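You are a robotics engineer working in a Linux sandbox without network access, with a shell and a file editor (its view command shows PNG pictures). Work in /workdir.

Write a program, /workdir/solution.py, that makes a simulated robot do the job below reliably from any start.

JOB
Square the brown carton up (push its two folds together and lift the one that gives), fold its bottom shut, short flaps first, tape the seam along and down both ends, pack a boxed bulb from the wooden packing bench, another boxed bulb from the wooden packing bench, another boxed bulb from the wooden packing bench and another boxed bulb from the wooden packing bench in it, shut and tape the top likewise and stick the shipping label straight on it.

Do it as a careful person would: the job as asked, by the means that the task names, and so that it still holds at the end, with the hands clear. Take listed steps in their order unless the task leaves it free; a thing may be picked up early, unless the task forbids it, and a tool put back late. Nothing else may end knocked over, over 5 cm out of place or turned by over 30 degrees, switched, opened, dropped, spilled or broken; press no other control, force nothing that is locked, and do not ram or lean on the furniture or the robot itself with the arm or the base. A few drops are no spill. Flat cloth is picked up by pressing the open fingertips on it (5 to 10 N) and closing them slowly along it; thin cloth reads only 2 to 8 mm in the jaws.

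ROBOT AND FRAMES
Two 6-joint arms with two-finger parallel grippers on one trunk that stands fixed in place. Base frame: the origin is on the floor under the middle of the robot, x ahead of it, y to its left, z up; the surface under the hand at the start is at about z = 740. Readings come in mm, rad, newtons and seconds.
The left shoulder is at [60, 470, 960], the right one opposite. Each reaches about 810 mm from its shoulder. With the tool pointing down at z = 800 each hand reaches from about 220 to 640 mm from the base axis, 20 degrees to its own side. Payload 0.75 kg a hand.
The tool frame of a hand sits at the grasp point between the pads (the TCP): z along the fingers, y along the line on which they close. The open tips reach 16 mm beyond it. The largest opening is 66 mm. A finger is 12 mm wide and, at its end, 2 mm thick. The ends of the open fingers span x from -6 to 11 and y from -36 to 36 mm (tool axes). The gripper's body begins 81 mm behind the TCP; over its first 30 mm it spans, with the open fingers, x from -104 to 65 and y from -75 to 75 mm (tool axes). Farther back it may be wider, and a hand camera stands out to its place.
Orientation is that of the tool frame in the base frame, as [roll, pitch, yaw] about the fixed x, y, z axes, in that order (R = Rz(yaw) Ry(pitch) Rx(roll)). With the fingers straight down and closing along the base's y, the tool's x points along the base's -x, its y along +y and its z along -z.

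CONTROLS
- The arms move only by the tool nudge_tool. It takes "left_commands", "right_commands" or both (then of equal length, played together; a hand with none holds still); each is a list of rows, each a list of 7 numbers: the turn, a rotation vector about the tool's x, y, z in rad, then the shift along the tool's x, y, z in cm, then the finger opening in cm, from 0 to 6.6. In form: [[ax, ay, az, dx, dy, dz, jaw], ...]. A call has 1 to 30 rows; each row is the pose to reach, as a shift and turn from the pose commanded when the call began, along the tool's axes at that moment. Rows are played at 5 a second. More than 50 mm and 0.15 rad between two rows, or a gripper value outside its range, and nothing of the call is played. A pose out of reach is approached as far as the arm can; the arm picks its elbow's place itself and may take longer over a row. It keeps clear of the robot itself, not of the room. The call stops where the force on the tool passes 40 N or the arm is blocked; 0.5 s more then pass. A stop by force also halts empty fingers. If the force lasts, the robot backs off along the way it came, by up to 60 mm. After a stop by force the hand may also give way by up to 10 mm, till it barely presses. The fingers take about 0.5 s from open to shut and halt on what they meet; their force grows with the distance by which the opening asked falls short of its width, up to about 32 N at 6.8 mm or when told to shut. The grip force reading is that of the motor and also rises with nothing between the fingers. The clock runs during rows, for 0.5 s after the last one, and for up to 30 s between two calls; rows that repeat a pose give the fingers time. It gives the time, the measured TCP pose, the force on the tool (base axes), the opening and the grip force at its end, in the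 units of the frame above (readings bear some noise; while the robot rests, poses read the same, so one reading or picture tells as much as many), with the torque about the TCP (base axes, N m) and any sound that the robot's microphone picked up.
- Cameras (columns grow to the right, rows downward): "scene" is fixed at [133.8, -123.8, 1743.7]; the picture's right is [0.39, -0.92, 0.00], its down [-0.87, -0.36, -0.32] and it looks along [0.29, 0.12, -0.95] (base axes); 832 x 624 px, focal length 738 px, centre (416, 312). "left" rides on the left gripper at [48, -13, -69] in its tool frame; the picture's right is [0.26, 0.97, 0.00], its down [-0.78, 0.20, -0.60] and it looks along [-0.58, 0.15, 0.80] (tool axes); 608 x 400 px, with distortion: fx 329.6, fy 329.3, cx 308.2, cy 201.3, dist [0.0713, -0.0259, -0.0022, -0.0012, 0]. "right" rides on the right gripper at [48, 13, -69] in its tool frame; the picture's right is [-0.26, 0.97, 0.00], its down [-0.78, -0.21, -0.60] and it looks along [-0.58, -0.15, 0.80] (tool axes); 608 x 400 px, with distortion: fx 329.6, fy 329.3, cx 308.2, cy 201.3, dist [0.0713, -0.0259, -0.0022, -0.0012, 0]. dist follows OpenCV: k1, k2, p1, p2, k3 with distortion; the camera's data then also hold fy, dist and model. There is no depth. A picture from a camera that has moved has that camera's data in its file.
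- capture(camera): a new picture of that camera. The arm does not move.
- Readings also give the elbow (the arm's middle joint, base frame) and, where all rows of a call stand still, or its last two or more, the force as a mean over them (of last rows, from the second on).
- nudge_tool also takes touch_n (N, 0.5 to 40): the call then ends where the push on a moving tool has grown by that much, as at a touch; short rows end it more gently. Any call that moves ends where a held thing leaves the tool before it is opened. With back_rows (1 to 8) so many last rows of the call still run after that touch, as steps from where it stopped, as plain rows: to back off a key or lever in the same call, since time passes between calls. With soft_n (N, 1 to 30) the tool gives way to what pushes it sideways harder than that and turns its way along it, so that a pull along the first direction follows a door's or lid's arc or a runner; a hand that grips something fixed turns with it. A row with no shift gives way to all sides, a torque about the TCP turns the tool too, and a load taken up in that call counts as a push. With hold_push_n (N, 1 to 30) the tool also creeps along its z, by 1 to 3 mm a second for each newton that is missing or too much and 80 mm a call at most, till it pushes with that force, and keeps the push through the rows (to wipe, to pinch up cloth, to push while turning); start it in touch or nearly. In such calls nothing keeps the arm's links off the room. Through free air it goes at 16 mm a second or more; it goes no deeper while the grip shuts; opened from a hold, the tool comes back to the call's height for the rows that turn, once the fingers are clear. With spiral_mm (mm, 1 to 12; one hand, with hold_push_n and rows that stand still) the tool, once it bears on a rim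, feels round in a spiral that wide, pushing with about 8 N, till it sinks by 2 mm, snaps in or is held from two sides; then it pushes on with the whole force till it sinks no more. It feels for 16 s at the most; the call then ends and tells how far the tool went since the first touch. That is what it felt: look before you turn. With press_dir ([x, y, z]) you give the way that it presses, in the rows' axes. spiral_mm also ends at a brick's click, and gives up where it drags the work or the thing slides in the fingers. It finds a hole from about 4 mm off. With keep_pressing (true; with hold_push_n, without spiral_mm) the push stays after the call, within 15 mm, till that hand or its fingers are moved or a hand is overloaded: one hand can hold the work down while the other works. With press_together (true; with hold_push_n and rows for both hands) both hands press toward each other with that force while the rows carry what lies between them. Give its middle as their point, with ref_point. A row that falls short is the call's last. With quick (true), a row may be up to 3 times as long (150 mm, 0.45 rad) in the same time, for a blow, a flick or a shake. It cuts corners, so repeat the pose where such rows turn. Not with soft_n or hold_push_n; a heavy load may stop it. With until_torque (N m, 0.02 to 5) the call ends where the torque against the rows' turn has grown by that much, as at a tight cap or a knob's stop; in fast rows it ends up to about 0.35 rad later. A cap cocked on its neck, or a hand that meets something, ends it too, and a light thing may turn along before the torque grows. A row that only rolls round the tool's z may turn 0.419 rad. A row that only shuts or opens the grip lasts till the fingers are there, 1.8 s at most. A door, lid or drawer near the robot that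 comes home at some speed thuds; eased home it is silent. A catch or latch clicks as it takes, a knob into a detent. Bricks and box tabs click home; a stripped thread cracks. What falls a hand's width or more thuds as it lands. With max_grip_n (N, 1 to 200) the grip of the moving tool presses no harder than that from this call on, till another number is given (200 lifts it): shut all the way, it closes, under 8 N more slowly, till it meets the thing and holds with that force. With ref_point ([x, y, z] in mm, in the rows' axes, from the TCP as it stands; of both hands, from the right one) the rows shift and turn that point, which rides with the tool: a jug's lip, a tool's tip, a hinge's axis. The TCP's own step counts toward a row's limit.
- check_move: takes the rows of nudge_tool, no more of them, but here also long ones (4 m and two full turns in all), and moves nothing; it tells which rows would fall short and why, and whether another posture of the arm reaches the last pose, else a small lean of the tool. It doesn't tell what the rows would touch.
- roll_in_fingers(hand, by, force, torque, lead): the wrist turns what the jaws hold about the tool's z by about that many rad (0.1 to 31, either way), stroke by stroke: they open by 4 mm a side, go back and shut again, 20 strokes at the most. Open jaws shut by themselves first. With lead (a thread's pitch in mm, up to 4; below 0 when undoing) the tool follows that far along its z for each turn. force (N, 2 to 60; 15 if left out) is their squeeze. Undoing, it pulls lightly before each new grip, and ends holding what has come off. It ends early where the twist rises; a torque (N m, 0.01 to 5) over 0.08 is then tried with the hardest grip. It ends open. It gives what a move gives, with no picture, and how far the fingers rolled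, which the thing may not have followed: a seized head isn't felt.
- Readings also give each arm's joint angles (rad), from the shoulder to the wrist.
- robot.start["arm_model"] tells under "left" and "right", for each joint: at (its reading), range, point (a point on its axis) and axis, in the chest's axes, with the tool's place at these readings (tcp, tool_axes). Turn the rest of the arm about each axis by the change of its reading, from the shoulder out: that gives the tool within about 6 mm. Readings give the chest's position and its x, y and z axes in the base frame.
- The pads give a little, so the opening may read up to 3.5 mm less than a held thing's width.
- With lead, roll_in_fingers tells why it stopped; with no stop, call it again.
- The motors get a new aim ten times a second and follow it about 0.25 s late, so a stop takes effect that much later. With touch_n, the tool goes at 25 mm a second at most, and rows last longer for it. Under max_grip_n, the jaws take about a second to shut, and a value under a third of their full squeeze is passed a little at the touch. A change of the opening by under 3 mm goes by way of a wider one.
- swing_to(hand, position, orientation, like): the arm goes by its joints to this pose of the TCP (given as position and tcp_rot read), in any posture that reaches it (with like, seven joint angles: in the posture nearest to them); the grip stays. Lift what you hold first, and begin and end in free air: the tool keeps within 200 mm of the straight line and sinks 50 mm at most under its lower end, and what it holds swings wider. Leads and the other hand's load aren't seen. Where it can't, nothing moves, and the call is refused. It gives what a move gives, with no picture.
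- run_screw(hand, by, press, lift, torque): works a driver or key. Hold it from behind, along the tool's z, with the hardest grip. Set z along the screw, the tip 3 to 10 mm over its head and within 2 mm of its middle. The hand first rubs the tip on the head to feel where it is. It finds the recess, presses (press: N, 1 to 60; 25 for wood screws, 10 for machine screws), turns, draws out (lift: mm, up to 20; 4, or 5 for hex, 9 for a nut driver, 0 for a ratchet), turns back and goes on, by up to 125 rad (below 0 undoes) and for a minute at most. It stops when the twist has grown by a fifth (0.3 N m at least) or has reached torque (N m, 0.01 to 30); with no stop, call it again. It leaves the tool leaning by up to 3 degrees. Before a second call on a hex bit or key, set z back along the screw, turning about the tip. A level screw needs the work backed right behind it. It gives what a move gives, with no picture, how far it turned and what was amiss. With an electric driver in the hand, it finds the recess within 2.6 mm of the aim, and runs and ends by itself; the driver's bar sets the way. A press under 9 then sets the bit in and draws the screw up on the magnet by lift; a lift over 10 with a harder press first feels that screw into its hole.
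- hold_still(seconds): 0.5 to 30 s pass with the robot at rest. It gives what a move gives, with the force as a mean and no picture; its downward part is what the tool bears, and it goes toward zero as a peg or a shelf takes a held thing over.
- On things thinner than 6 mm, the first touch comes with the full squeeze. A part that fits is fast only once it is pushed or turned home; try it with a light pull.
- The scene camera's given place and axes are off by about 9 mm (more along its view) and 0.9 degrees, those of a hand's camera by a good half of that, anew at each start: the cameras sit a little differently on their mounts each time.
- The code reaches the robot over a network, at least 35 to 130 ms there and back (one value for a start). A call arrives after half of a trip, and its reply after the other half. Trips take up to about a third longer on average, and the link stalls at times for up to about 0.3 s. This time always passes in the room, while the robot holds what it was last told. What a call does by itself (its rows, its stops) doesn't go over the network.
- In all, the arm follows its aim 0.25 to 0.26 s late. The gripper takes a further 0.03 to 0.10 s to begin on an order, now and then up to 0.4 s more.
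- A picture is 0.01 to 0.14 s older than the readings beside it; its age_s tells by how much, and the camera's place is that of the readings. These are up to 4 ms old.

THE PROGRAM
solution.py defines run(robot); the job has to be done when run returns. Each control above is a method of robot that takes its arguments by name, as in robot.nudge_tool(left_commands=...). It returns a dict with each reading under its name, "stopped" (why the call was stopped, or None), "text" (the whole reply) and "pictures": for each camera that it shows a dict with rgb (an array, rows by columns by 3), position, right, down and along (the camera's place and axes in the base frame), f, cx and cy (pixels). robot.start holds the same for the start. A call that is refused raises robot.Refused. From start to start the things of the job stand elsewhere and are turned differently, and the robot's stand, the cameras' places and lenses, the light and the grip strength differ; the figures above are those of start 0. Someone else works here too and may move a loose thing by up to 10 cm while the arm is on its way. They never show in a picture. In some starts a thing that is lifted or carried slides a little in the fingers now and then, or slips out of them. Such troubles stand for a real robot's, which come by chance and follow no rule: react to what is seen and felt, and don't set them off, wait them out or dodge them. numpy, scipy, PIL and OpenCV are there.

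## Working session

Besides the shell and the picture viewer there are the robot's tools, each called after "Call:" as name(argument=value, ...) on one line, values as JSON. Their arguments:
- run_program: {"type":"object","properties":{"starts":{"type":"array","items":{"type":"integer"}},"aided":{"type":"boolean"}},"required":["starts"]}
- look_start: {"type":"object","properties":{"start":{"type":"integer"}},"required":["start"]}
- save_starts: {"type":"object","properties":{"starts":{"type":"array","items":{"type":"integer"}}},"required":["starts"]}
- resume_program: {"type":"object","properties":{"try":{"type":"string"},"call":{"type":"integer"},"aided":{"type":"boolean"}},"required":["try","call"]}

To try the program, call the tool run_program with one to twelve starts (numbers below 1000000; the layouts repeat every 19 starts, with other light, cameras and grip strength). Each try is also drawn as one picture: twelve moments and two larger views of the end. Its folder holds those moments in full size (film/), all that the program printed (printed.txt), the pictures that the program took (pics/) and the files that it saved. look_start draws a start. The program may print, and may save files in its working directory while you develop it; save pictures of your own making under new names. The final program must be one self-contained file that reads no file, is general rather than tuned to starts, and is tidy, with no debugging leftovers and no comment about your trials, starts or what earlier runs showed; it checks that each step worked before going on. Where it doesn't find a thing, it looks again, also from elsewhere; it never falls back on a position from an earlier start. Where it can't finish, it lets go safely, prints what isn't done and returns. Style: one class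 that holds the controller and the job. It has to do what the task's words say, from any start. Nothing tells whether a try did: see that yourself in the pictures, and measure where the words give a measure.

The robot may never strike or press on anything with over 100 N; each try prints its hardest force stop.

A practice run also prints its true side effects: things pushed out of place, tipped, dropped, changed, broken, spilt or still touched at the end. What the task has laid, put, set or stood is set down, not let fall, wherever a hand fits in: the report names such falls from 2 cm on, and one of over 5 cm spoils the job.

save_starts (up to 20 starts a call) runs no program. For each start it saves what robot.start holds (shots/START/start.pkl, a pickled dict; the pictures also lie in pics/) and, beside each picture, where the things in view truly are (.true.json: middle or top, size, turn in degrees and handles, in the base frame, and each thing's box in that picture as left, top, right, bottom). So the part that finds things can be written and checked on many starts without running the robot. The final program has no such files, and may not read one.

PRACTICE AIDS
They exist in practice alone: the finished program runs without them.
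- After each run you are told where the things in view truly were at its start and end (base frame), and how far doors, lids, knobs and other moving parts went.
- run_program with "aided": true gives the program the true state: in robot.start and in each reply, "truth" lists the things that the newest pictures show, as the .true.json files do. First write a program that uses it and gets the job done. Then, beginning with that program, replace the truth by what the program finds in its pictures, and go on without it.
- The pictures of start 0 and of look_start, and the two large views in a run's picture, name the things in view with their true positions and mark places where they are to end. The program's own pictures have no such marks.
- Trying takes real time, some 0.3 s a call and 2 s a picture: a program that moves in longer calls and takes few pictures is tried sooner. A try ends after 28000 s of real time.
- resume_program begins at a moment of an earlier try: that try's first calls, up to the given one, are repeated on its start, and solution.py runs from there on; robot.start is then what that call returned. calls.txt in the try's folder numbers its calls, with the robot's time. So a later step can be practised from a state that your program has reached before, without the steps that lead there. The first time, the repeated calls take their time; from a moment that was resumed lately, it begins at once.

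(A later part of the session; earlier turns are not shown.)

```bash
cd /workdir/src; cat b_ctrl.py f_tape.py
```

```text
class Packer:
    """The controller of both arms and the job."""

    def __init__(self, robot):
        self.robot = robot
        self.reply = robot.start
        self.error = {c: np.zeros(12) for c in CAMERAS}  # true minus read: six joints, then the mount
        self.on_tool = {}  # where the readings put each hand's camera
        self.fingers = {}  # the pixels that a hand's open fingers cover
        self.slack = {h: np.zeros(6) for h in HANDS}  # the side from which friction holds each joint
        self.load = {h: None for h in HANDS}  # weight and centre of what a hand carries
        self.jaw = {h: OPEN for h in HANDS}
        self.sent, self.target, self.angles = {}, {}, {}
        self.heard = []
        self.again = False  # whether the step in hand has gone wrong before
        self.folds = None  # the carton's shear and flaps; None while it is a flat blank
        self.doubts = []  # the states that the carton may still be in, if it was not seen since
        self.taken_from = None  # where the left hand took the bulb that it holds
        self.gun_home = None
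        self.has_label = False
        self.label_twist = 0  # of the hand against the label, where the arm would not reach otherwise
        for camera in HANDS:
            self.on_tool[camera] = inverse(self.read_pose(camera)) @ given_pose(robot.start["pictures"][camera])

    # ------------------------------------------------------------------ the arms

    def read_pose(self, hand):
        R = Rotation.from_euler("xyz", self.reply[hand + "_tcp_rot"]).as_matrix()
        return pose(self.reply[hand + "_position"], R)

    def read_angles(self, hand):
        q = solve(hand, self.read_pose(hand))
        return np.delete(self.reply[hand + "_joint angles"], 2) if q is None else q

    def tool(self, hand):
        """Where the tool truly is."""
        return forward(hand, self.read_angles(hand) + self.error[hand][:6])[0]

    def aimed(self, hand):
        return self.target[hand][0]

    def miss(self, hand):
        """How far the tool stands from where it was aimed."""
        return (self.tool(hand) - self.aimed(hand))[:3, 3]

    def opening(self, hand):
        return self.reply[hand + "_opening"]

    def synchronise(self, hand):
        """Command the pose in which the arm stands, so that the commanded pose is known again."""
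        q = self.read_angles(hand) + self.error[hand][:6]
        self.angles[hand], self.slack[hand] = q, np.zeros(6)
        self.target[hand] = goal(forward(hand, q)[0])
        self.sent[hand] = T = self.command(hand, q, np.zeros(6))
        self.reply = self.robot.swing_to(
            hand=hand, position=T[:3, 3].tolist(), like=list(self.reply[hand + "_joint angles"]),
            orientation=Rotation.from_matrix(T[:3, :3]).as_euler("xyz").tolist())

    def command(self, hand, q, wrench):
        """The pose to command so that the soft joints come to q and the tool exerts the wrench."""
        T, points, axes = forward(hand, q)
        if self.load[hand] is not None:
            weight, centre = self.load[hand]
            wrench = wrench + goal(T, weight * Z, point=place(T, centre))[1]
        torque = np.cross(axes, T[:3, 3] - points) @ wrench[:3] / 1000 + axes @ wrench[3:]
        lever = np.zeros(6)
        for mass, joints in ((points[2], 2), (points[4], 4), (place(T, -100 * Z), 6)):
            lever[:joints] += (np.cross(mass - points, -Z) * axes).sum(1)[:joints] / 1000
        self.slack[hand] = np.clip(self.slack[hand] + (q - self.angles[hand]) / 0.004, -1, 1)
        self.angles[hand] = q
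        lead = torque / STIFFNESS + FRICTION * self.slack[hand] - SAG * lever
        return forward(hand, q - self.error[hand][:6] + lead)[0]

    def play(self, steps, **options):
        """Play steps, each a goal for every moving hand, five a second."""
        hands = list(steps[0])
        angles = [{h: solve(h, step[h][0]) for h in hands} for step in steps]
        if any(q is None for step in angles for q in step.values()):
            raise Mishap("a pose is out of reach")
        rows, last = [], self.sent
        for step, q in zip(steps, angles):
            poses = {h: self.command(h, q[h], step[h][1]) for h in hands}
            self.target.update(step)
            self.jaw.update({h: step[h][2] for h in hands if step[h][2] is not None})
            count = int(max(max(np.divide(apart(last[h], poses[h]), (48, 0.145))) for h in hands)) + 1
            rows += [{h: (blend(last[h], poses[h], (k + 1) / count), self.jaw[h]) for h in hands}
                     for k in range(count)]
            last = poses
        for first in range(0, len(rows), 30):
            if not self.send(rows[first:first + 30], options):
                for hand in hands:
                    self.synchronise(hand)
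                raise Mishap("the arm was stopped")

    def send(self, rows, options):
        commands = {}
        for hand in rows[0]:
            steps = [(inverse(self.sent[hand]) @ row[hand][0], row[hand][1]) for row in rows]
            commands[hand + "_commands"] = [
                np.r_[to_rotvec(D[:3, :3]), D[:3, 3] / 10, jaw / 10].tolist() for D, jaw in steps]
            self.sent[hand] = rows[-1][hand][0]
        self.reply = self.robot.nudge_tool(**commands, **options)
        self.heard += [line for line in self.reply["text"].splitlines() if "heard: " in line]
        return not self.reply["stopped"] and "hand out of reach" not in self.reply["text"]

    def follow(self, waypoints, speed=170, spin=0.55, **options):
        """Go in straight lines through waypoints, each a pose or goal for every moving hand."""
        steps, last = [], self.target
        for waypoint in waypoints:
            goals = {h: g if isinstance(g, tuple) else goal(g) for h, g in waypoint.items()}
            seconds = max(max(*np.divide(apart(last[h][0], g[0]), (speed, spin)),
                              np.linalg.norm(g[1][:3] - last[h][1][:3]) / 15) for h, g in goals.items())
            count = max(1, int(np.ceil(seconds * 5)))
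            steps += [{h: (blend(last[h][0], T, t), last[h][1] + (wrench - last[h][1]) * t, jaw)
                       for h, (T, wrench, jaw) in goals.items()} for t in np.arange(1, count + 1) / count]
            last = goals
        return self.play(steps, **options)

    def move(self, hand, *goals, **options):
        return self.follow([{hand: g} for g in goals], **options)

    def together(self, *makers, **options):
        """Move both hands; each maker gives the next goal of a hand."""
        return self.follow([{h: make(h) for h in HANDS} for make in makers], **options)

    def swing(self, poses, jaw=None, pace=1):
        """Take hands to their poses joint by joint, through free air."""
        ends = {h: solve(h, T) for h, T in poses.items()}
        if any(q is None for q in ends.values()):
            raise Mishap("a pose is out of reach")
        count = max(2, int(max(np.abs(q - self.angles[h]).max() for h, q in ends.items()) / 0.15))
        return self.follow([{h: goal(forward(h, self.angles[h] + (q - self.angles[h]) * t)[0], jaw=jaw)
                             for h, q in ends.items()} for t in np.arange(1, count + 1) / count],
                           speed=230 * pace, spin=0.7 * pace)

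    def press_down(self, hand, on_surface, force):
        """Press on a level surface. The arm's push falls short by as much as the hand sinks, so follow it."""
        up = 0
        self.move(hand, on_surface(0, 0), speed=45)
        for attempt in range(3):
            self.move(hand, on_surface(up, force), speed=30)
            if self.miss(hand)[2] > -1:
                return
            up += self.miss(hand)[2]

    def grip(self, hand, jaw, force=200):
        self.play([{hand: (*self.target[hand][:2], jaw)}] * 3, max_grip_n=force)
        return self.opening(hand)

    def wait(self, seconds):
        self.reply = self.robot.hold_still(seconds=seconds)

    # ------------------------------------------------------------------ the tape gun

    def gun_arc(self, lying):
        """Tool poses that raise the lying gun's handle about its nose, lift it off and draw it near.

        The nose is first dragged nearer where the arm would not reach, and the hand is twisted a
        little against the handle where the wrist would be at its stop.
        """
        overturned = lying[2, 2] < 0
        nose, grip = pose([ROLLER_RADIUS, 0, 29 if overturned else -29]), place(self.held, 9 * Z)
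        for drag in range(0, 181, 30):
            guns = [lying @ pose(-drag * X * (angle != 0)) @ nose @ pose(R=turn(Y, angle)) @ inverse(nose)
                    for angle in np.linspace(0, self.hang() - 180 * overturned, 8)]
            points = [place(gun, grip) + 9 * Z for gun in guns]
            points += [points[-1] + 35 * Z, [self.near_edge + 175, min(points[-1][1], -560), points[-1][2] + 40]]
            for twist in sorted(range(-14, 15), key=abs):
                R = (lying @ gun_grasp(180 * overturned))[:3, :3] @ turn(Z, twist)
                arc = [pose(p, R) for p in points]
                angles = [solve("right", T, 0.07) for T in arc]
                if all(q is not None and q[2] > 0.75 for q in angles) and np.ptp([q[5] for q in angles]) < 1:
                    return arc
        raise Mishap("the tape gun is out of reach")

    def take_gun(self, gun):
        """Take the gun by its handle and raise it. It is carried low, in case it slips."""
        self.held = gun_grasp(GUN_HANG) if gun[2, 2] > 0 else gun_grasp(180 - GUN_HANG, 0, -11)
        self.swing({"right": shifted(self.gun_arc(gun)[0] @ pose(R=turn(Y, 25)), 130 * Z)}, OPEN)
        gun = self.confirm(gun_thing(gun, np.divide(KNOWN, 3)), "right", [0])
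        arc = self.gun_arc(gun)
        self.move("right", goal(shifted(arc[0], 90 * Z), jaw=50), arc[0], speed=80)
        if not 14 < self.grip("right", 0, LOOSE_GRIP) < 28:
            raise Mishap("the tape gun is not in the fingers")
        if self.gun_home is None:
            self.gun_home = gun
        self.load["right"] = GUN_WEIGHT / 2, np.zeros(3)
        self.move("right", *arc[1:-2], speed=80)
        self.grip("right", 0, FIRM_GRIP)
        self.load["right"] = GUN_WEIGHT, place(inverse(self.held), GUN_MASS_CENTRE)
        self.move("right", *arc[-2:], speed=100)

    def hang(self):
        return np.degrees(np.arctan2(self.held[0, 2], -self.held[2, 2]))

    def beside_carton(self):
        """Where the hanging gun has room to turn."""
        return pose([self.near_edge + 195, -550, BENCH + 50], self.upright_gun(0, 0, 90)[:3, :3])

    def settle_gun(self):
        """Show the gun to the left camera; let it swivel by its weight till it hangs as the wrist needs."""
        shown = pose([self.near_edge + 190, -520, BENCH + 50], aim(turn(Z, -25) @ -X, -Z))
        self.swing({"right": shown @ gun_grasp(GUN_HANG)}, pace=0.7)
        for attempt in range(6):
            eye = np.array([230, -170, 1130]) + attempt % 2 * np.array([-20, -20, 20])
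            self.swing({"left": viewpoint("left", eye, place(shown, [-130, 50, 0]))}, OPEN)
            if self.measure_gun():
                if 63 < self.hang() < 77:
                    return
                self.swing({"right": shown @ gun_grasp(70 + np.sign(70 - self.hang()) * (14 + 3 * attempt))}, pace=0.7)
                self.grip("right", 0, LOOSE_GRIP)
                self.grip("right", 0, FIRM_GRIP)
                self.swing({"right": shown @ gun_grasp(GUN_HANG)}, pace=0.7)
        raise Mishap("the tape gun hangs askew in the fingers")

    def fetch_gun(self):
        """Take up the gun ready for taping. One that has fallen over or slid in the fingers is laid down first."""
        for attempt in range(3):
            self.take_gun(self.find_gun())
            self.settle_gun()
            along, _, across = place(self.held, 9 * Z)
            if abs(along + 218) < 25 and across < -6:
                return self.swing({"right": self.beside_carton() @ self.held}, pace=0.7)
            self.put_gun_back()
        raise Mishap("the tape gun does not sit in the fingers")

    def upright_gun(self, y, z, lean):
        """The gun with its roller at (y, z) in the carton's middle plane and its handle raised by lean."""
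        return self.carton @ pose([-3, y, z], aim(-X, -Y * cos(lean) - Z * sin(lean)))

    def roller(self, y, z, lean, force=(0, 0), play=0):
        """The goal that has the roller at (y, z) in the carton's middle plane, pushing with force.

        A push turns the handle to one end of its play (-1 or 1), so the hand turns ahead by as much.
        """
        gun = self.upright_gun(y, z, lean)
        T, wrench, jaw = goal(gun @ self.held, self.carton[:3, 1:3] @ force, point=gun[:3, 3])
        return pose(T[:3, 3], turn(gun[:3, 2], HANDLE_PLAY * play) @ T[:3, :3]), wrench, jaw

    def on_top(self, x, y, heading, camera, up=0, force=0):
        """The goal of the left hand with its open fingertips on the shut flaps."""
        back = cos(heading) * X + sin(heading) * Y
        R = aim(-back * cos(37) - Z * sin(37), camera * Z)
        return goal(self.carton @ tips_at([x, y, TOP + 3 + up], R), -force * Z, OPEN)

    def hold_flaps(self):
        """Press both long flaps down with the left hand's open fingertips astride the seam."""
        self.swing({"left": self.on_top(0, 70, 90, -1, 150)[0]}, OPEN)
        self.unmoved()
        self.move("left", self.on_top(0, 70, 90, -1, 70), speed=120)
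        self.press_down("left", partial(self.on_top, 0, 70, 90, -1), HOLD_PRESS)
        if self.miss("left")[2] > 12:
            raise Mishap("the flaps do not shut")
        self.folds[2:] = 90

    def run_tape(self):
        """Roll one strip up the far end, along the seam and down the near end."""
        end, low, r = HALF[1] + CARD / 2, TOP - TAPE_LEG, ROLLER_RADIUS
        on_far, on_top, on_near = ((WALL_PRESS, 0), -1), ((0, -TOP_PRESS), -1), ((-WALL_PRESS, 0), 1)

        def roll(*waypoints, speed=25, spin=0.15):
            self.move("right", *[self.roller(*waypoint) for waypoint in waypoints], speed=speed, spin=spin)

        def feel(*waypoint):
            """Press the roller on, and go by where it truly meets the carton from here on."""
            y, z, lean, (sideways, _), _ = waypoint
            for attempt in range(2):
                roll(waypoint, speed=15)
                wanted = place(self.carton, [0, y, z])
                miss = (place(self.tool("right") @ inverse(self.aimed("right")), wanted) - wanted) @ self.carton[:3, :3]
                miss = np.clip(miss[1] if sideways else miss[2] + GIVE, -7 + 2 * attempt, 7 - 2 * attempt)
                if sideways:
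                    self.carton = self.carton @ pose(miss * Y)
                else:
                    self.held = pose(-miss / sin(lean) * X) @ self.held
                if abs(miss) < 2.5:
                    return

        roll((-end - 40, TOP - 15, 90), speed=120)
        roll((-end - 25, low, 92), speed=70)
        roll((-end - r, low, 92))
        feel(-end - r, low, 92, *on_far)
        roll((-end - r, TOP - 14, 90, *on_far), (-end - r, TOP - 2, 80, *on_far))
        roll((-end - r + 2, TOP + 8, 76, (4.5, -0.5), -1), (-end - 3, TOP + r + 2, 74, (1, -1), -1),
             (-end + 8, TOP + r + 1, 74, (1, -2), -1), speed=10)
        roll((-end + 9, TOP + r, 74, *on_top), (-end + 15, TOP + r, 64, *on_top), speed=10)
        roll((-70, TOP + r, 64, *on_top), speed=35)
        self.move("left", self.on_top(0, 70, 90, -1), self.on_top(0, 80, 90, -1, 75), speed=60)
        self.swing({"left": self.on_top(68, 92, 35, 1, 65)[0]})
        self.move("left", self.on_top(56, 74, 35, 1, 15), speed=80)
        self.press_down("left", partial(self.on_top, 56, 74, 35, 1), HOLD_PRESS + 3)
        feel(-65, TOP + r, 64, *on_top)
        roll((end - 15, TOP + r, 64, *on_top), speed=35)
        roll((end, TOP + r, 64, *on_top), (end + 6, TOP + r - 2, 64, (0, -4), -1), speed=8)
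        roll((end + r + 3, TOP + 2, 63, (0, 0), -1), (end + r + 5, TOP - 6, 56, (0, 0), 0.3), speed=30, spin=0.25)
        roll((end + r + 1, TOP - 15, 54, (-1, 0), 0.5), (end + r, TOP - 20, 52, *on_near), speed=12)
        feel(end + r, TOP - 22, 50, *on_near)
        roll((end + r, TOP - 30, 43, *on_near), (end + r, low, 40, *on_near))
        roll((end + r, low, 60, (-4.5, 0), 1), spin=0.2)
        roll((end + r + 12, low, 62), (end + r + 10, TOP + r + 12, 76), speed=50, spin=0.3)
        self.move("left", self.on_top(56, 74, 35, 1), self.on_top(56, 74, 35, 1, 60), speed=60)
        self.park("left")
        roll((-end - 35, TOP + r + 20, 76), speed=150)
        self.move("right", self.beside_carton() @ self.held)

    def put_gun_back(self):
        """Set the gun's nose down where it lay, then lower the handle about it."""
        arc = self.gun_arc(self.gun_home)
        self.swing({"right": arc[-1]}, pace=0.7)
        self.move("right", arc[-2], speed=100)
        self.move("right", arc[-3], speed=50)
        self.grip("right", 0, LOOSE_GRIP)
        self.load["right"] = GUN_WEIGHT / 2, np.zeros(3)
        self.move("right", *arc[-4::-1], speed=70)
        self.load["right"] = None
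        self.grip("right", 50)
        self.move("right", shifted(arc[0], 130 * Z), speed=100)

    def tidy_gun(self):
        """See that the gun lies where it was taken from, and else lay it there again."""
        gun = self.find_gun()
        if np.greater(apart(*(T @ pose([-142, 51, 0]) for T in (gun, self.gun_home))), (35, 0.35)).any():
            self.take_gun(gun)
            self.settle_gun()
            self.put_gun_back()
            raise Mishap("the tape gun was not in its place")

    def tape(self):
        self.fetch_gun()
        self.hold_flaps()
        self.run_tape()
        self.put_gun_back()
```

```bash
cd /workdir; ls runs/085_start9/pics/*.png | xargs -n1 basename | tr '\n' ' ' | cut -c1300-; echo; ls runs/085_start9/film runs/085_start2/film | tr '\n' ' '; cat dev/m.py; grep -n "t6[0-5]\|at 6[0-5]" runs/085_start9/calls.txt | head -3; tail -n +300 runs/085_start9/calls.txt | head -50 | cut -c1-100
```

```text
png 405_right.png 416_left.png 417_right.png 418_scene.png 421_scene.png 429_left.png 430_right.png 431_scene.png 434_scene.png 442_left.png 443_right.png 444_scene.png 447_right.png 450_right.png 453_right.png 

runs/085_start2/film: 00_0s.png 01_37s.png 02_85s.png 03_138s.png 04_183s.png 05_256s.png 06_355s.png 07_443s.png 08_493s.png 09_545s.png 10_633s.png 11_723s.png  runs/085_start9/film: 00_0s.png 01_47s.png 02_136s.png 03_196s.png 04_311s.png 05_419s.png 06_518s.png 07_575s.png 08_673s.png 09_716s.png 10_804s.png 11_849s.png #!/usr/bin/env python3
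import sys,glob,os
from PIL import Image, ImageDraw
# m.py run cols scale crop|- ids... (ids: number, 'all', 'scene', 'left', 'right', or a file name in the run)
run,cols,sc,crop=sys.argv[1],int(sys.argv[2]),float(sys.argv[3]),sys.argv[4]
d=sorted(glob.glob(f'/workdir/runs/{run}*'))[0] if run!='last' else sorted(glob.glob('/workdir/runs/*'))[-1]
if os.path.exists('/tmp/m.png'): os.remove('/tmp/m.png')
fs=[]
for i in sys.argv[5:]:
    if i.isdigit(): fs+=glob.glob(f'{d}/pics/{int(i):03d}_*.png')
    elif i=='all': fs+=sorted(glob.glob(f'{d}/pics/*.png'))
    elif i in('scene','left','right'): fs+=sorted(glob.glob(f'{d}/pics/*{i}.png'))
    else: fs+=sorted(glob.glob(f'{d}/{i}'))
ims=[]
for f in fs:
    im=Image.open(f).convert('RGB')
    if f.endswith(('_left.png','_right.png')): im=im.rotate(180)
    elif crop!='-': im=im.crop(tuple(int(x) for x in crop.split(',')))
    im=im.resize((int(im.width*sc),int(im.height*sc)),Image.LANCZOS)
    ImageDraw.Draw(im).text((3,3),f.split('/')[-1],fill=(255,255,0)); ims.append(im)
w=max(i.width for i in ims); h=max(i.height for i in ims)
W=Image.new('RGB',(w*min(cols,len(ims)),h*((len(ims)+cols-1)//cols)))
for j,im in enumerate(ims): W.paste(im,((j%cols)*w,(j//cols)*h))
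W.save('/tmp/m.png'); print(W.size)
300 612.9 s nudge_tool
301 614.1 s nudge_tool
302 615.9 s nudge_tool
303 616.0 s capture
304 617.7 s nudge_tool
305 617.7 s capture
306 622.0 s nudge_tool
307 627.5 s nudge_tool
308 633.5 s nudge_tool
309 635.3 s nudge_tool
310 638.3 s nudge_tool
311 642.8 s nudge_tool
312 644.2 s nudge_tool
313 645.1 s nudge_tool
314 647.0 s nudge_tool
315 647.7 s nudge_tool
316 648.7 s nudge_tool
317 648.7 s capture
318 649.9 s nudge_tool
319 650.0 s capture
320 655.2 s nudge_tool
321 656.0 s swing_to
322 656.8 s swing_to
323 657.9 s nudge_tool
324 659.9 s nudge_tool
325 660.7 s swing_to
326 661.8 s nudge_tool
327 662.6 s nudge_tool
328 667.7 s nudge_tool
329 671.3 s nudge_tool
330 672.3 s hold_still
331 672.4 s capture
332 672.6 s capture
333 672.8 s capture
334 679.2 s nudge_tool
335 680.3 s hold_still
336 680.4 s capture
337 682.9 s nudge_tool
338 684.6 s nudge_tool
339 686.2 s nudge_tool
340 688.6 s nudge_tool
341 689.9 s nudge_tool
342 692.4 s nudge_tool
343 693.5 s hold_still
344 693.5 s capture
345 693.8 s capture
346 694.0 s capture
347 700.9 s nudge_tool
348 701.9 s hold_still
349 702.0 s capture
```

```bash
cd /workdir; python3 dev/m.py 085_start9 3 0.62 - 303 317 319 333 film/11_849s.png 447; cp /tmp/m.png /tmp/m1.png; ls runs/085_start2/pics | tail -22 | grep png | tr '\n' ' '; python3 dev/m.py 085_start2 3 0.62 - film/09_545s.png film/11_723s.png $(ls runs/085_start2/pics/*right.png | tail -3 | xargs -n1 basename | cut -c1-3)
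```

```text
(1188, 248)
328_right.png 329_scene.png 332_right.png 335_right.png 338_right.png 349_left.png 350_right.png 351_scene.png 354_right.png 357_right.png 360_right.png (1188, 496)
```

View /tmp/m1.png

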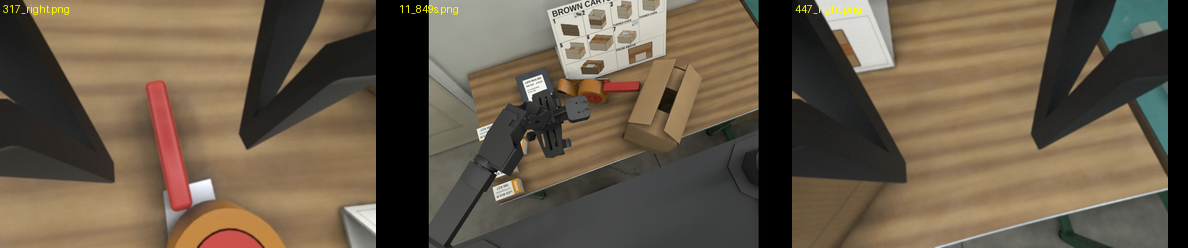

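View /tmp/m.png

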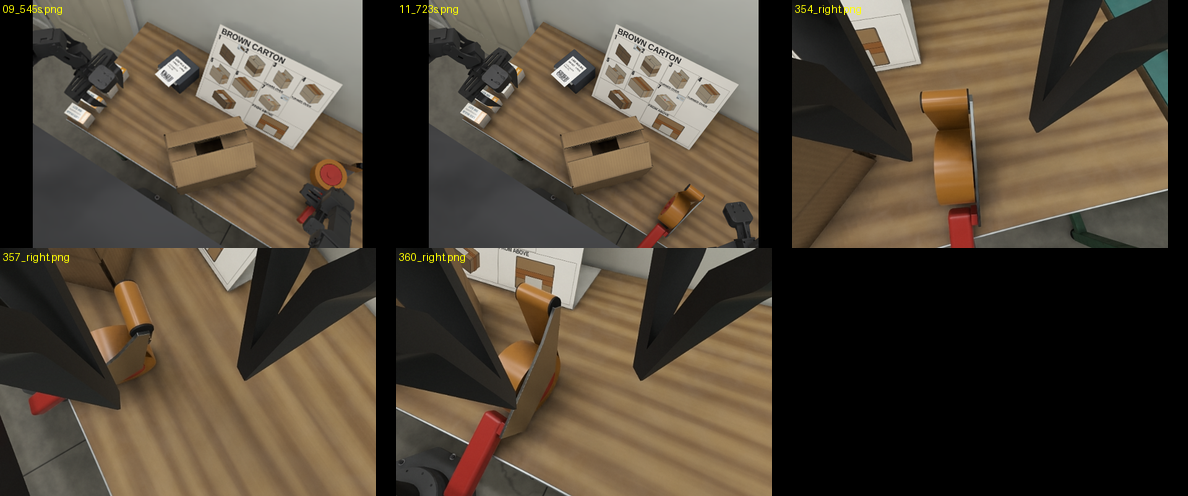

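```bash
cd /workdir; grep -B1 "held thing left" runs/0[6-8]*/log.txt | grep -v "^--" | grep -v STOP | cut -c1-140; for r in 072 073 074 075 076 077 078 079 080 081 085; do echo -n "$r: "; for d in runs/${r}_start*; do [ -f $d/log.txt ] && echo -n "${d##*start}($(grep '^== [0-9e]' $d/log.txt | tail -1 | cut -d' ' -f2)) "; done; echo; done; grep -h "gun in hand" runs/08[15]*/log.txt | awk '{print $4,$7,$9,$10}' | sort -k3 | tr '\n' ';'
```

```text
runs/076_start17/log.txt-t474.8 take_gun:1207 r [466 -623 891] e[-102 -42 -78] F[1 0 0] j0.0
runs/081_start12/log.txt-t604.3 settle_gun:1264 r [405 -548 1172] e[4 -15 -9] F[0 0 -1] j0.0
runs/081_start25/log.txt-t1204.0 settle_gun:1264 r [406 -559 1149] e[5 -25 -31] F[-1 0 0] j0.0
runs/082_start12/log.txt-t607.4 go:1758 r [406 -548 1170] e[5 -14 -11] F[-1 0 -2] j0.0
runs/085_start2/log.txt-t554.3 take_gun:1295 r [429 -611 1011] e[2 -2 3] F[0 0 0] j0.0
runs/085_start25/log.txt-t215.7 set_down:997 l [379 271 859] e[20 -16 3] F[-3 0 0] j30.1
runs/085_start9/log.txt-t655.2 roll:1366 r [279 -94 1148] e[16 -15 -6] F[0 1 1] j4.9
072: 10(10) 
073: 10(10) 
074: 10(10) 
075: 10(end) 
076: 0(6) 1(10) 14(5) 16(5) 17(10) 3(10) 6(6) 9(10) 
077: 14() 
078: 14() 
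079: 14(end) 
080: 3(end) 
081: 11(22) 12(10) 13(11) 15(12) 18(end) 2(0) 25(22) 35(12) 4(6) 5(end) 7(0) 8(24) 
085: 1(end) 11(1) 12(end) 13(2) 16(end) 2(10) 25(2) 4(1) 7(3) 9(10) 
True 70.5 [-217.3 34.;True 69.1 [-217.5 34.;False 68.0 [-218. 34.;True 52.1 [-218.5 34.;True 52.1 [-218.6 34.;True 52.2 [-218.6 34.;True 73.0 [-218.6 34.;True 51.8 [-219. 34.;True 71.2 [-219. 34.;True 51.6 [-219.5 34.;True 71.9 [-219.6 34.;True 72.3 [-219.7 34.;True 75.1 [-219.7 34.;True 82.4 [-219.7 34.;True 82.3 [-219.8 34.;True 60.3 [-219.9 34.;True 71.8 [-220. 34.;True 73.5 [-220. 34.;True 74.9 [-220. 34.;True 71.8 [-220.1 34.;True 75.6 [-220.2 34.;True 74.8 [-220.5 34.;True 73.7 [-220.7 34.;True 73.1 [-220.9 34.;True 73.1 [-221. 34.;True 56.8 [-221.2 34.;True 73.3 [-221.4 34.;True 72.6 [-221.5 34.;True 82.7 [-221.6 34.;
```

```bash
cd /workdir/src; cat g_main.py g_label.py; sed -n 120,330p d_job.py
```

```text
    def put_label_on(self):
        if not self.has_label:
            self.take_label()
        self.stick_label()

    def label_shows(self):
        """Whether the newest pictures show the label lying straight on the carton."""
        label = self.locate(thing(partial(label_shape, BROWN), shifted(self.label_spot(), Z)), self.pictures)
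        return label.fit > 0.6 and np.less(apart(pose_of(label), self.label_spot()), (25, 0.17)).all()

    # ------------------------------------------------------------------ getting clear

    def draw_back(self, hand, height=1050):
        """Take a hand back along its fingers, then up, as far as it reaches."""
        way = [self.aimed(hand)]
        for step in [5 * Z - 15 * way[0][:3, 2]] * 2 + [20 * Z] * 20:
            if way[-1][2, 3] < height and solve(hand, shifted(way[-1], step), 0.05) is not None:
                way.append(shifted(way[-1], step))
        self.move(hand, *way, speed=100)

    def return_bulb(self):
        if self.taken_from is not None and self.opening("left") > 42:
            self.draw_back("left", 1000)
            self.set_down(self.taken_from)

    def return_gun(self):
        if self.load["right"] is not None and self.opening("right") > 14:
            self.draw_back("right", 1150)
            self.put_gun_back()

    def let_go(self, hand):
        self.load[hand] = self.taken_from = None
        if hand == "right" or not self.has_label:
            self.grip(hand, OPEN)
        self.draw_back(hand)

    def retreat(self):
        """Put back what the hands hold and get them clear, as far as that goes."""
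        for part in (partial(self.synchronise, "left"), self.return_bulb, partial(self.let_go, "left"),
                     partial(self.synchronise, "right"), self.return_gun, partial(self.let_go, "right"), self.park):
            try:
                part()
            except (Mishap, self.robot.Refused) as mishap:
                print("Getting clear:", mishap)

    # ------------------------------------------------------------------ the job

    def bring(self, where):
        """Move the carton to the place for a step, unless it is about there."""
        for attempt in range(2):
            if self.folds is None:
                now, spot, go = self.blank, self.blank_spot(), self.drag_blank
            else:
                now, spot = self.carton, where(self.carton[2, 3] - BENCH) @ pose(R=self.carton_level())
                go = partial(self.shift_carton, spot)
            if np.less(apart(now, spot), (35, 0.2) if self.folds is None else (18, 0.09)).all():
                return
            self.doubts = [self.carton_thing()]
            go()
            self.see_carton()

    def see_carton(self):
        self.find_carton(*self.doubts)
        self.doubts = []

    def work(self, where, act, done):
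        """Do a step on the carton at its place, and see whether it worked."""
        if self.doubts:
            self.see_carton()
            if done():
                return
        if where and not self.has_label:
            self.bring(where)
        self.doubts = [self.carton_thing()]
        act()
        self.see_carton()
        if not done():
            raise Mishap("the pictures show that it did not work")

    def turn_upright(self):
        """Take the carton's taped side as its bottom from here on."""
        self.carton, self.folds = self.carton @ pose(R=turn(Y, 180)), np.array([0.0, 90, 0, 0, 0, 0])

    def steps(self):
        """The job as a list of what is to be done and how."""
        def step(what, where, act, done):
            return what, partial(self.work, where, act, done)

        def roll(what, where, above, up):
            return step(what, where, partial(self.roll_carton, HALF[2] + FLAP, above), lambda: self.carton[:3, 2] @ up > 0.7)

        def close(side):
            fold, work = f"fold the {side} shut", self.work_spot
            return [step(fold, work, partial(self.crease_flap, -1), lambda: self.folds[2] > 18 and min(self.folds[4:]) > 35),
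                    step(fold, work, partial(self.crease_flap, 1), lambda: self.folds[3] > 18),
                    step(fold, work, self.press_flaps, lambda: min(self.folds[2:]) > 38),
                    step(f"tape the {side}", self.station, self.tape, lambda: min(self.folds[2:]) == 90 and self.tape_shows())]

        quarters = (-1, 1), (-1, -1), (1, 1), (1, -1)
        return [("find the things", self.survey),
                *[("move the bulbs out of the way", partial(self.clear_bulb, index)) for index in range(4)],
                step("square the carton up", self.blank_spot, self.square, lambda: self.folds is not None),
                roll("stand the carton on end", None, HALF[2] + FLAP, Z),
                *close("bottom"),
                roll("turn the carton over", self.work_spot, TOP, X),
                roll("turn the carton over", self.work_spot, TOP, -Z),
                ("turn the carton over", self.turn_upright),
                step("open the top", self.work_spot, self.spread_flaps, lambda: max(self.folds[2:4]) < -8),
                *[step(f"pack bulb {index + 1}", self.work_spot, partial(self.pack_bulb, index, *quarter),
                       lambda index=index: index not in self.bulbs) for index, quarter in enumerate(quarters)],
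                *close("top"),
                ("put the tape gun back", self.tidy_gun),
                step("stick the label on", self.station, self.put_label_on, self.label_shows)]

    def attempt(self, what, step):
        """Do a step; after a mishap get clear and try again. Tell whether it is done."""
        for attempt in range(TRIES):
            self.again = attempt > 0
            try:
                step()
                return True
            except (Mishap, self.robot.Refused) as mishap:
                print(f"Trying to {what}: {mishap}")
                self.retreat()
        return False

    def run(self):
        steps = self.steps()
        for number, (what, step) in enumerate(steps):
            if not self.attempt(what, step):
                print("Not done:", "; ".join(dict.fromkeys(what for what, _ in steps[number:])))
                return
        print("The carton is packed, taped and labelled.")

    # ------------------------------------------------------------------ the label

    def on_label(self, label, along=0, up=0, jaw=None):
        """The left hand's goal with the label's near end between its fingertips."""
        R = turn(Z, self.label_twist) @ aim(X * cos(LABEL_PITCH) - Z * sin(LABEL_PITCH), Y)
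        return goal(label @ tips_at([LABEL_PINCH - LABEL[0] + along, 0, up], R), jaw=jaw)

    def take_label(self):
        """Lift the label's free end with one finger, pinch it and peel it off the feeder."""
        if self.again:
            self.label = pose_of(self.find([thing(label_shape, self.label)], ["left"]))
        for self.label_twist in (0, -8, -16):
            if solve("left", self.on_label(self.label, 5)[0], 0.12) is not None:
                break
        self.swing({"left": self.on_label(self.label, -45, 50)[0]}, OPEN)
        self.label = self.confirm(thing(label_shape, self.label, KNOWN), "left")
        self.move("left", self.on_label(self.label, -25, jaw=30), self.on_label(self.label), speed=50)
        self.move("left", self.on_label(self.label, 0, 2, 14), self.on_label(self.label, 2, 12, 8), speed=15)
        self.grip("left", 0)
        self.move("left", self.on_label(self.label, 12, 52), speed=30)
        self.move("left", self.on_label(self.label, 5, 130), speed=70)
        self.has_label = True
        self.move("left", shifted(self.aimed("left"), [420 - self.aimed("left")[0, 3], 0, 30]), speed=120)

    def label_spot(self):
        """On one long flap, overlapping the tape and reading along it."""
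        return self.carton @ flat(LABEL_ACROSS, 0, TOP, -90)

    def stick_label(self):
        """Lay the label on a flap, far end first; hold it there while the fingers leave; press it on."""
        def pressing(x, y, up=0, force=0):
            return self.on_top(LABEL_ACROSS + x, y, 200, -1, up, force)

        def press(x, y):
            self.move("right", pressing(x, y, 14), speed=90)
            self.press_down("right", partial(pressing, x, y), 12)

        label = self.label_spot()
        self.swing({"left": self.on_label(label, 30, 125)[0], "right": pressing(-120, -90, 60)[0]})
        self.unmoved()
        self.move("left", self.on_label(label, 31, 80), speed=60)
        self.move("left", self.on_label(label, 30, 68), speed=15)
        self.move("left", *[self.on_label(label, 100 * (1 - cos(a)) + 2, 100 * sin(a)) for a in (35, 25, 15, 8)], speed=25)
        press(0, -19)
        self.has_label = False
        self.grip("left", 14)
        self.move("left", self.on_label(label, -25, 22), speed=20)
        self.move("left", self.on_label(label, -70, 70), speed=80)
        self.park("left")
        spots = (0, -19), (22, -14), (22, 20), (-26, 12), (-26, -22), (0, 17)
        for last, spot in zip(spots, spots[1:]):
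            self.move("right", pressing(*last, 14), speed=60)
            press(*spot)
        self.move("right", pressing(*spots[-1], 70), speed=80)

    def on_fold(self, hand, blank, gap=0, force=0, up=0):
        """The goal of a hand whose shut fingertips stand on the bench against its fold of the blank."""
        side = SIDE[hand]
        lean = 42 if hand == "left" else -12
        R = aim([0, -sin(lean), -cos(lean)], -X)
        return goal(blank @ tips_at([0, side * (203.5 + gap), 1 + up], R), -side * force * blank[:3, 1], 0)

    def blank_spot(self):
        """Where both hands reach the folds of the blank, and its flaps stay short of the label."""
        label = place(self.label, sheet(-LABEL[0], 0, -LABEL[1], LABEL[1]))[:, 0].min()
        return flat(min(max(385, self.near_edge + 140), label - 158), min(-110, self.left_end - 470), BENCH, 0)

    def drag_blank(self):
        """Slide the blank into the clear under the right hand's fingertips."""
        def pressing(blank, up=0, force=0):
            return goal(blank @ tips_at([0, 0, 11 + up], DOWN), -force * Z, OPEN)

        self.swing({"right": pressing(self.blank, 70)[0]}, OPEN)
        self.unmoved()
        self.move("right", pressing(self.blank, 14), speed=100)
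        self.move("right", pressing(self.blank), pressing(self.blank, force=12), speed=30)
        self.blank = self.blank_spot()
        self.move("right", pressing(self.blank, force=12), speed=60, spin=0.2)
        self.move("right", pressing(self.blank), pressing(self.blank, 70), speed=80)

    def square(self):
        """Take the blank between its folds, set it straight, and raise it to a tube.

        The squeeze only opens it if the left fingertip meets its fold right between the two layers.
        """
        lying, blank = self.blank, self.blank_spot()

        def folds(blank, gap=0, force=0, up=0):
            return lambda h: self.on_fold(h, blank, gap, force, up)

        def raised(angle, force, inward=0):
            """The right hand's goal at the fold that swings up about the lower layer's crease."""
            R = turn(Y, -np.interp(angle, [30, 85], [0, 28])) @ turn(X, np.interp(angle, [20, 85], [12, -18])) @ DOWN
            fold = np.array([0, inward - 40 - 160 * cos(angle), 7 + 160 * sin(angle)])
            return goal(blank @ pose(fold - R @ [0, 7, 4], R), force, 0)

        def across(angle, force):
            force = force * unit([0, 240 + 160 * cos(angle), -160 * sin(angle)])
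            return {"left": self.on_fold("left", blank, 0, force[1], bench + np.interp(angle, [12, 24], [1.3, -0.5])),
                    "right": raised(angle, force - Z, np.interp(angle, [25, 50], [spare, 0]))}

        self.swing({h: folds(lying, 16, up=90)(h)[0] for h in HANDS}, 0)
        self.unmoved()
        self.together(folds(lying, 16, up=12), speed=100)
        self.together(folds(lying, 14), folds(lying, -2), folds(lying, -2, 4), speed=25)
        self.together(folds(blank, -2, 4), speed=60, spin=0.15)
        spare = 4 + self.miss("right")[1] - self.miss("left")[1]
        self.together(folds(blank, 7, up=2), folds(blank, 7, up=-2.5), speed=20)
        bench = self.miss("left")[2] - 2.5
        self.together(folds(blank, 7, up=bench + 1.3), speed=20)
        self.doubts = [thing(blank_shape, blank)]
        self.carton, self.folds = blank @ pose([0, 80, HALF[0] + 2], turn(Y, -90)), np.array([4.0, 0, 0, 0, 0, 0])
        self.follow([across(*stage) for stage in ((2.5, 0), (2.5, 6), (9, 8), (11, 24), (17, 14), (28, 8))], speed=20)
        if self.miss("left")[1] - self.miss("right")[1] > 6:
            self.follow([across(angle, 6) for angle in (20, 10, 3)], speed=40)
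            raise Mishap("the blank does not open")
        self.follow([across(angle, 9) for angle in range(40, 91, 10)], speed=45)
        self.follow([{"left": self.on_fold("left", blank, up=bench), "right": raised(92, [0, 4, -10])}])
        self.move("left", self.on_fold("left", blank, 30, up=10), self.on_fold("left", blank, 100, up=130), speed=90)
        self.move("right", *[raised(angle, [0, 3, np.interp(angle, [90, 130], [-10, -6])])
                             for angle in range(100, 131, 10)], speed=50)
        self.wait(3)
        self.move("right", *[raised(angle, [0, 0, -2]) for angle in range(120, 69, -10)], speed=60)
        self.move("right", shifted(self.aimed("right"), [0, -60, 50]))

    # ------------------------------------------------------------------ moving the carton

    def on_end_wall(self, hand, carton, hold, pitch, gap, force):
        """The goal of a hand whose open fingertips press on its end wall of the carton."""
        spot, lean, camera = hold
        out = SIDE[hand] * Y
        R = aim(-out * cos(pitch) - lean * sin(pitch), camera * lean)
        point = spot + out * (HALF[1] + CARD / 2 + 6 * sin(pitch) + gap)
        return goal(carton @ tips_at(point, R), carton[:3, :3] @ -out * force, OPEN)

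    def carry(self, path, hold, pitches):
        """Clamp the carton between the hands by its end walls and take it along a path of poses.

        Each hand takes the first of the pitches, a pair for the start and the end, that it can reach with.
        """
        def holding(hand, pair, stop, gap=0, force=0, up=0):
            return self.on_end_wall(hand, shifted(path[stop], up * Z), hold, np.linspace(*pair, len(path))[stop], gap, force)

        def hands(*stage, **more):
            return lambda h: holding(h, chosen[h], *stage, **more)

        stages = [(0, 35, 0, 70), *[(stop, 0) for stop in range(len(path))], (-1, 35, 0, 70)]
        chosen = {h: max(pitches, key=lambda pair: all(solve(h, holding(h, pair, *stage)[0], 0.1) is not None for stage in stages))
                  for h in HANDS}
        self.swing({h: hands(0, 35, up=70)(h)[0] for h in HANDS}, jaw=OPEN)
        self.unmoved()
        self.together(hands(0, 20))
        self.together(hands(0, 2), hands(0, 0, SQUEEZE), speed=40)
        self.carton = path[-1]
        self.together(*[hands(stop, 0, SQUEEZE) for stop in range(1, len(path) - 1)], speed=100, spin=0.45)
        self.together(hands(-1, 0, SQUEEZE, -2), hands(-1, 0, 0, -1), hands(-1, 15), speed=30)
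        self.together(hands(-1, 20), hands(-1, 35, up=70))

    def carton_level(self):
        """How the carton is turned, leaving aside its yaw."""
        return turn(Z, -yaw_of(self.carton)) @ self.carton[:3, :3]

    def shift_carton(self, to):
        start, up = self.carton, self.carton_level()[2]
        path = [shifted(blend(start, to, t), 14 * Z) for t in np.linspace(0, 1, 5)]
        self.carry([start, *path, to], (32 * up, up, -1), [(62, 62), (50, 62), (40, 62), (30, 62)])

    def roll_carton(self, below, above):
        """Give the carton a quarter turn away from the robot, in the air, and take it to the work spot.

        below and above tell how far it extends from its middle along its own z.
        """
        start, level = self.carton, self.carton_level()
        corners = np.array([[x, 0, z] for x in (-HALF[0] - 2, HALF[0] + 2) for z in (-below, above)])
        end = turned = self.work_spot(0) @ pose(R=turn(Y, 90) @ level)
        spot, lean, pitches = 21 * unit(Z - X), unit(Z - X), [(32, 48), (24, 48), (16, 48)]
        if below == above:
            # An untaped tube would shear shut unless both fingertips of a hand lie across its wall.
            spot, lean, pitches = 25 * Z, -X, [(20, 20), (12, 20), (28, 20)]
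            turned = shifted(end, min(self.blank_spot()[0, 3] - end[0, 3], 0) * X)

        def standing(carton, room):
            return shifted(carton, (BENCH + room - place(carton, corners)[:, 2].min()) * Z)

        path = [start, *[standing(blend(start, turned, t), 18) for t in np.linspace(0, 1, 10)], standing(end, 18), standing(end, 0)]
        self.carry(path, (level.T @ spot, level.T @ lean, 1), pitches)

    # ------------------------------------------------------------------ the flaps

    def at_rim(self, hand, tip, far, roll=0, pitch=25, push=(0, 0, 0), jaw=OPEN):
        """The goal with one fingertip at tip (x, outward, above the short flaps' crease).

        The other finger lies on the carton's far (1) or near (-1) side of it, or rolled over it.
        """
        along = np.array([0, -SIDE[hand] * cos(pitch), -sin(pitch)])
        Q = turn(along, far * SIDE[hand] * roll)
        middle = np.array([tip[0], SIDE[hand] * tip[1], tip[2] + HALF[2] - 4]) + Q @ X * far * jaw / 2
        return goal(self.carton @ tips_at(middle, Q @ aim(along, Z)), self.carton[:3, :3] @ push, jaw)

    def crease_flap(self, far):
        """Hold both short flaps down with one finger each and wrap a long flap over with the others."""
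        def both(tip, roll=0, down=0, jaw=OPEN):
            return {h: self.at_rim(h, tip, far, roll, push=(0, 0, -down), jaw=jaw) for h in HANDS}

        def folding(angle):
            r = np.interp(angle, [30, 110], [62, 38])
            tip = far * 48, HALF[1] - r * sin(angle) + 4 * cos(angle), r * cos(angle) + 3 * sin(angle)
            return both(tip, down=np.interp(angle, [60, 110], [0, 4]))

        def wrapping(roll, jaw=OPEN):
            return both((far * (42 - roll / 5), 82, 8 * sin(roll) - 10), roll, 4, jaw)

        self.swing({h: g[0] for h, g in both((far * 48, 185, 85)).items()}, OPEN)
        self.unmoved()
        if far < 0:
            self.follow([both((far * 48, 145, 55))])
            self.follow([folding(angle) for angle in range(0, 111, 10)], speed=60)
        else:
            self.follow([both((far * 48, 170, 55)), both((far * 48, 82, 30)), both((far * 46, 82, -8), down=4)], speed=80)
        self.follow([wrapping(25), wrapping(50)], spin=0.5)
        self.play([wrapping(min(54 + 4.2 * k, 92), 61 - 5 * (k // 2)) for k in range(18)], max_grip_n=12)
        self.wait(5)
        self.play([wrapping(92, jaw) for jaw in np.repeat((30, 42, 54, OPEN), 2)], max_grip_n=200)
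        self.follow([both((far * 22, 86, 24), 92), both((far * 22, 175, 36), 92), both((far * 22, 190, 70), 45)], speed=100)
        self.folds[[2 + (far > 0), 4, 5]] = 36, 75, 75

    def press_flaps(self):
        """Press both long flaps flat for a while, so that they stay well over."""
        def pressing(hand, angle):
            far, r = -SIDE[hand], np.interp(angle, [30, 90], [62, 50])
            tip = far * (82 - r * sin(angle) + 3 * cos(angle)), 4, 4 + r * cos(angle) + 2 * sin(angle)
            force = np.interp(angle, [30, 60, 80, 90], [0, 5, 6, 10])
            return self.at_rim(hand, tip, far, pitch=45, push=-force * np.array([far * cos(angle), 0, sin(angle)]))

        def over(x, y):
            return lambda h: self.at_rim(h, (-SIDE[h] * x, y, 110), -SIDE[h], pitch=45)

        self.swing({h: over(75, 150)(h)[0] for h in HANDS}, OPEN)
        self.unmoved()
        self.together(over(75, 4), lambda h: pressing(h, 10))
        self.follow([{h: pressing(h, angle) for h in HANDS} for angle in range(20, 91, 10)], speed=50)
        self.wait(5)
        self.together(lambda h: pressing(h, 60), over(55, 10), over(55, 150), speed=120)
        self.folds[2:4] = 50

    def spread_flaps(self):
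        """Bend the long flaps outward, so that the hand fits in between them."""
        def inside(x, z, out=0, force=0):
            def make(hand):
                side = SIDE[hand]
                R = aim([0, -side * cos(50), -sin(50)], -Z)
                return goal(self.carton @ tips_at([side * x, side * out, z], R), self.carton[:3, 0] * side * force, 0)
            return make

        self.swing({h: inside(55, 175, 120)(h)[0] for h in HANDS}, 0)
        self.unmoved()
        self.together(inside(55, 165), inside(55, 120))
        self.together(*[inside(HALF[0] + 62 * sin(angle) - 5 * cos(angle), HALF[2] + 62 * cos(angle) + 3 * sin(angle),
                               force=angle / 30) for angle in range(0, 56, 11)], speed=50)
        self.wait(3)
        self.together(inside(95, 122), inside(70, 170), inside(60, 180, 120), speed=100)
        self.folds[2:4] = -20
```

```bash
cd /workdir; ls runs/085_start9/pics/*.png | xargs -n1 basename | awk -F_ '$1>310 && $1<385' | tr '\n' ' '; python3 dev/m.py 085_start9 3 0.9 200,100,700,500 $(ls runs/085_start9/pics/*scene.png | xargs -n1 basename | awk -F_ '$1>330 && $1<378 {print $1}' | tail -6)
```

```text
313_right.png 317_right.png 327_left.png 328_left.png 332_scene.png 340_scene.png 342_scene.png 354_scene.png 356_scene.png 368_left.png 369_right.png 370_scene.png 373_scene.png 381_left.png 382_right.png 383_scene.png (1350, 720)
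```

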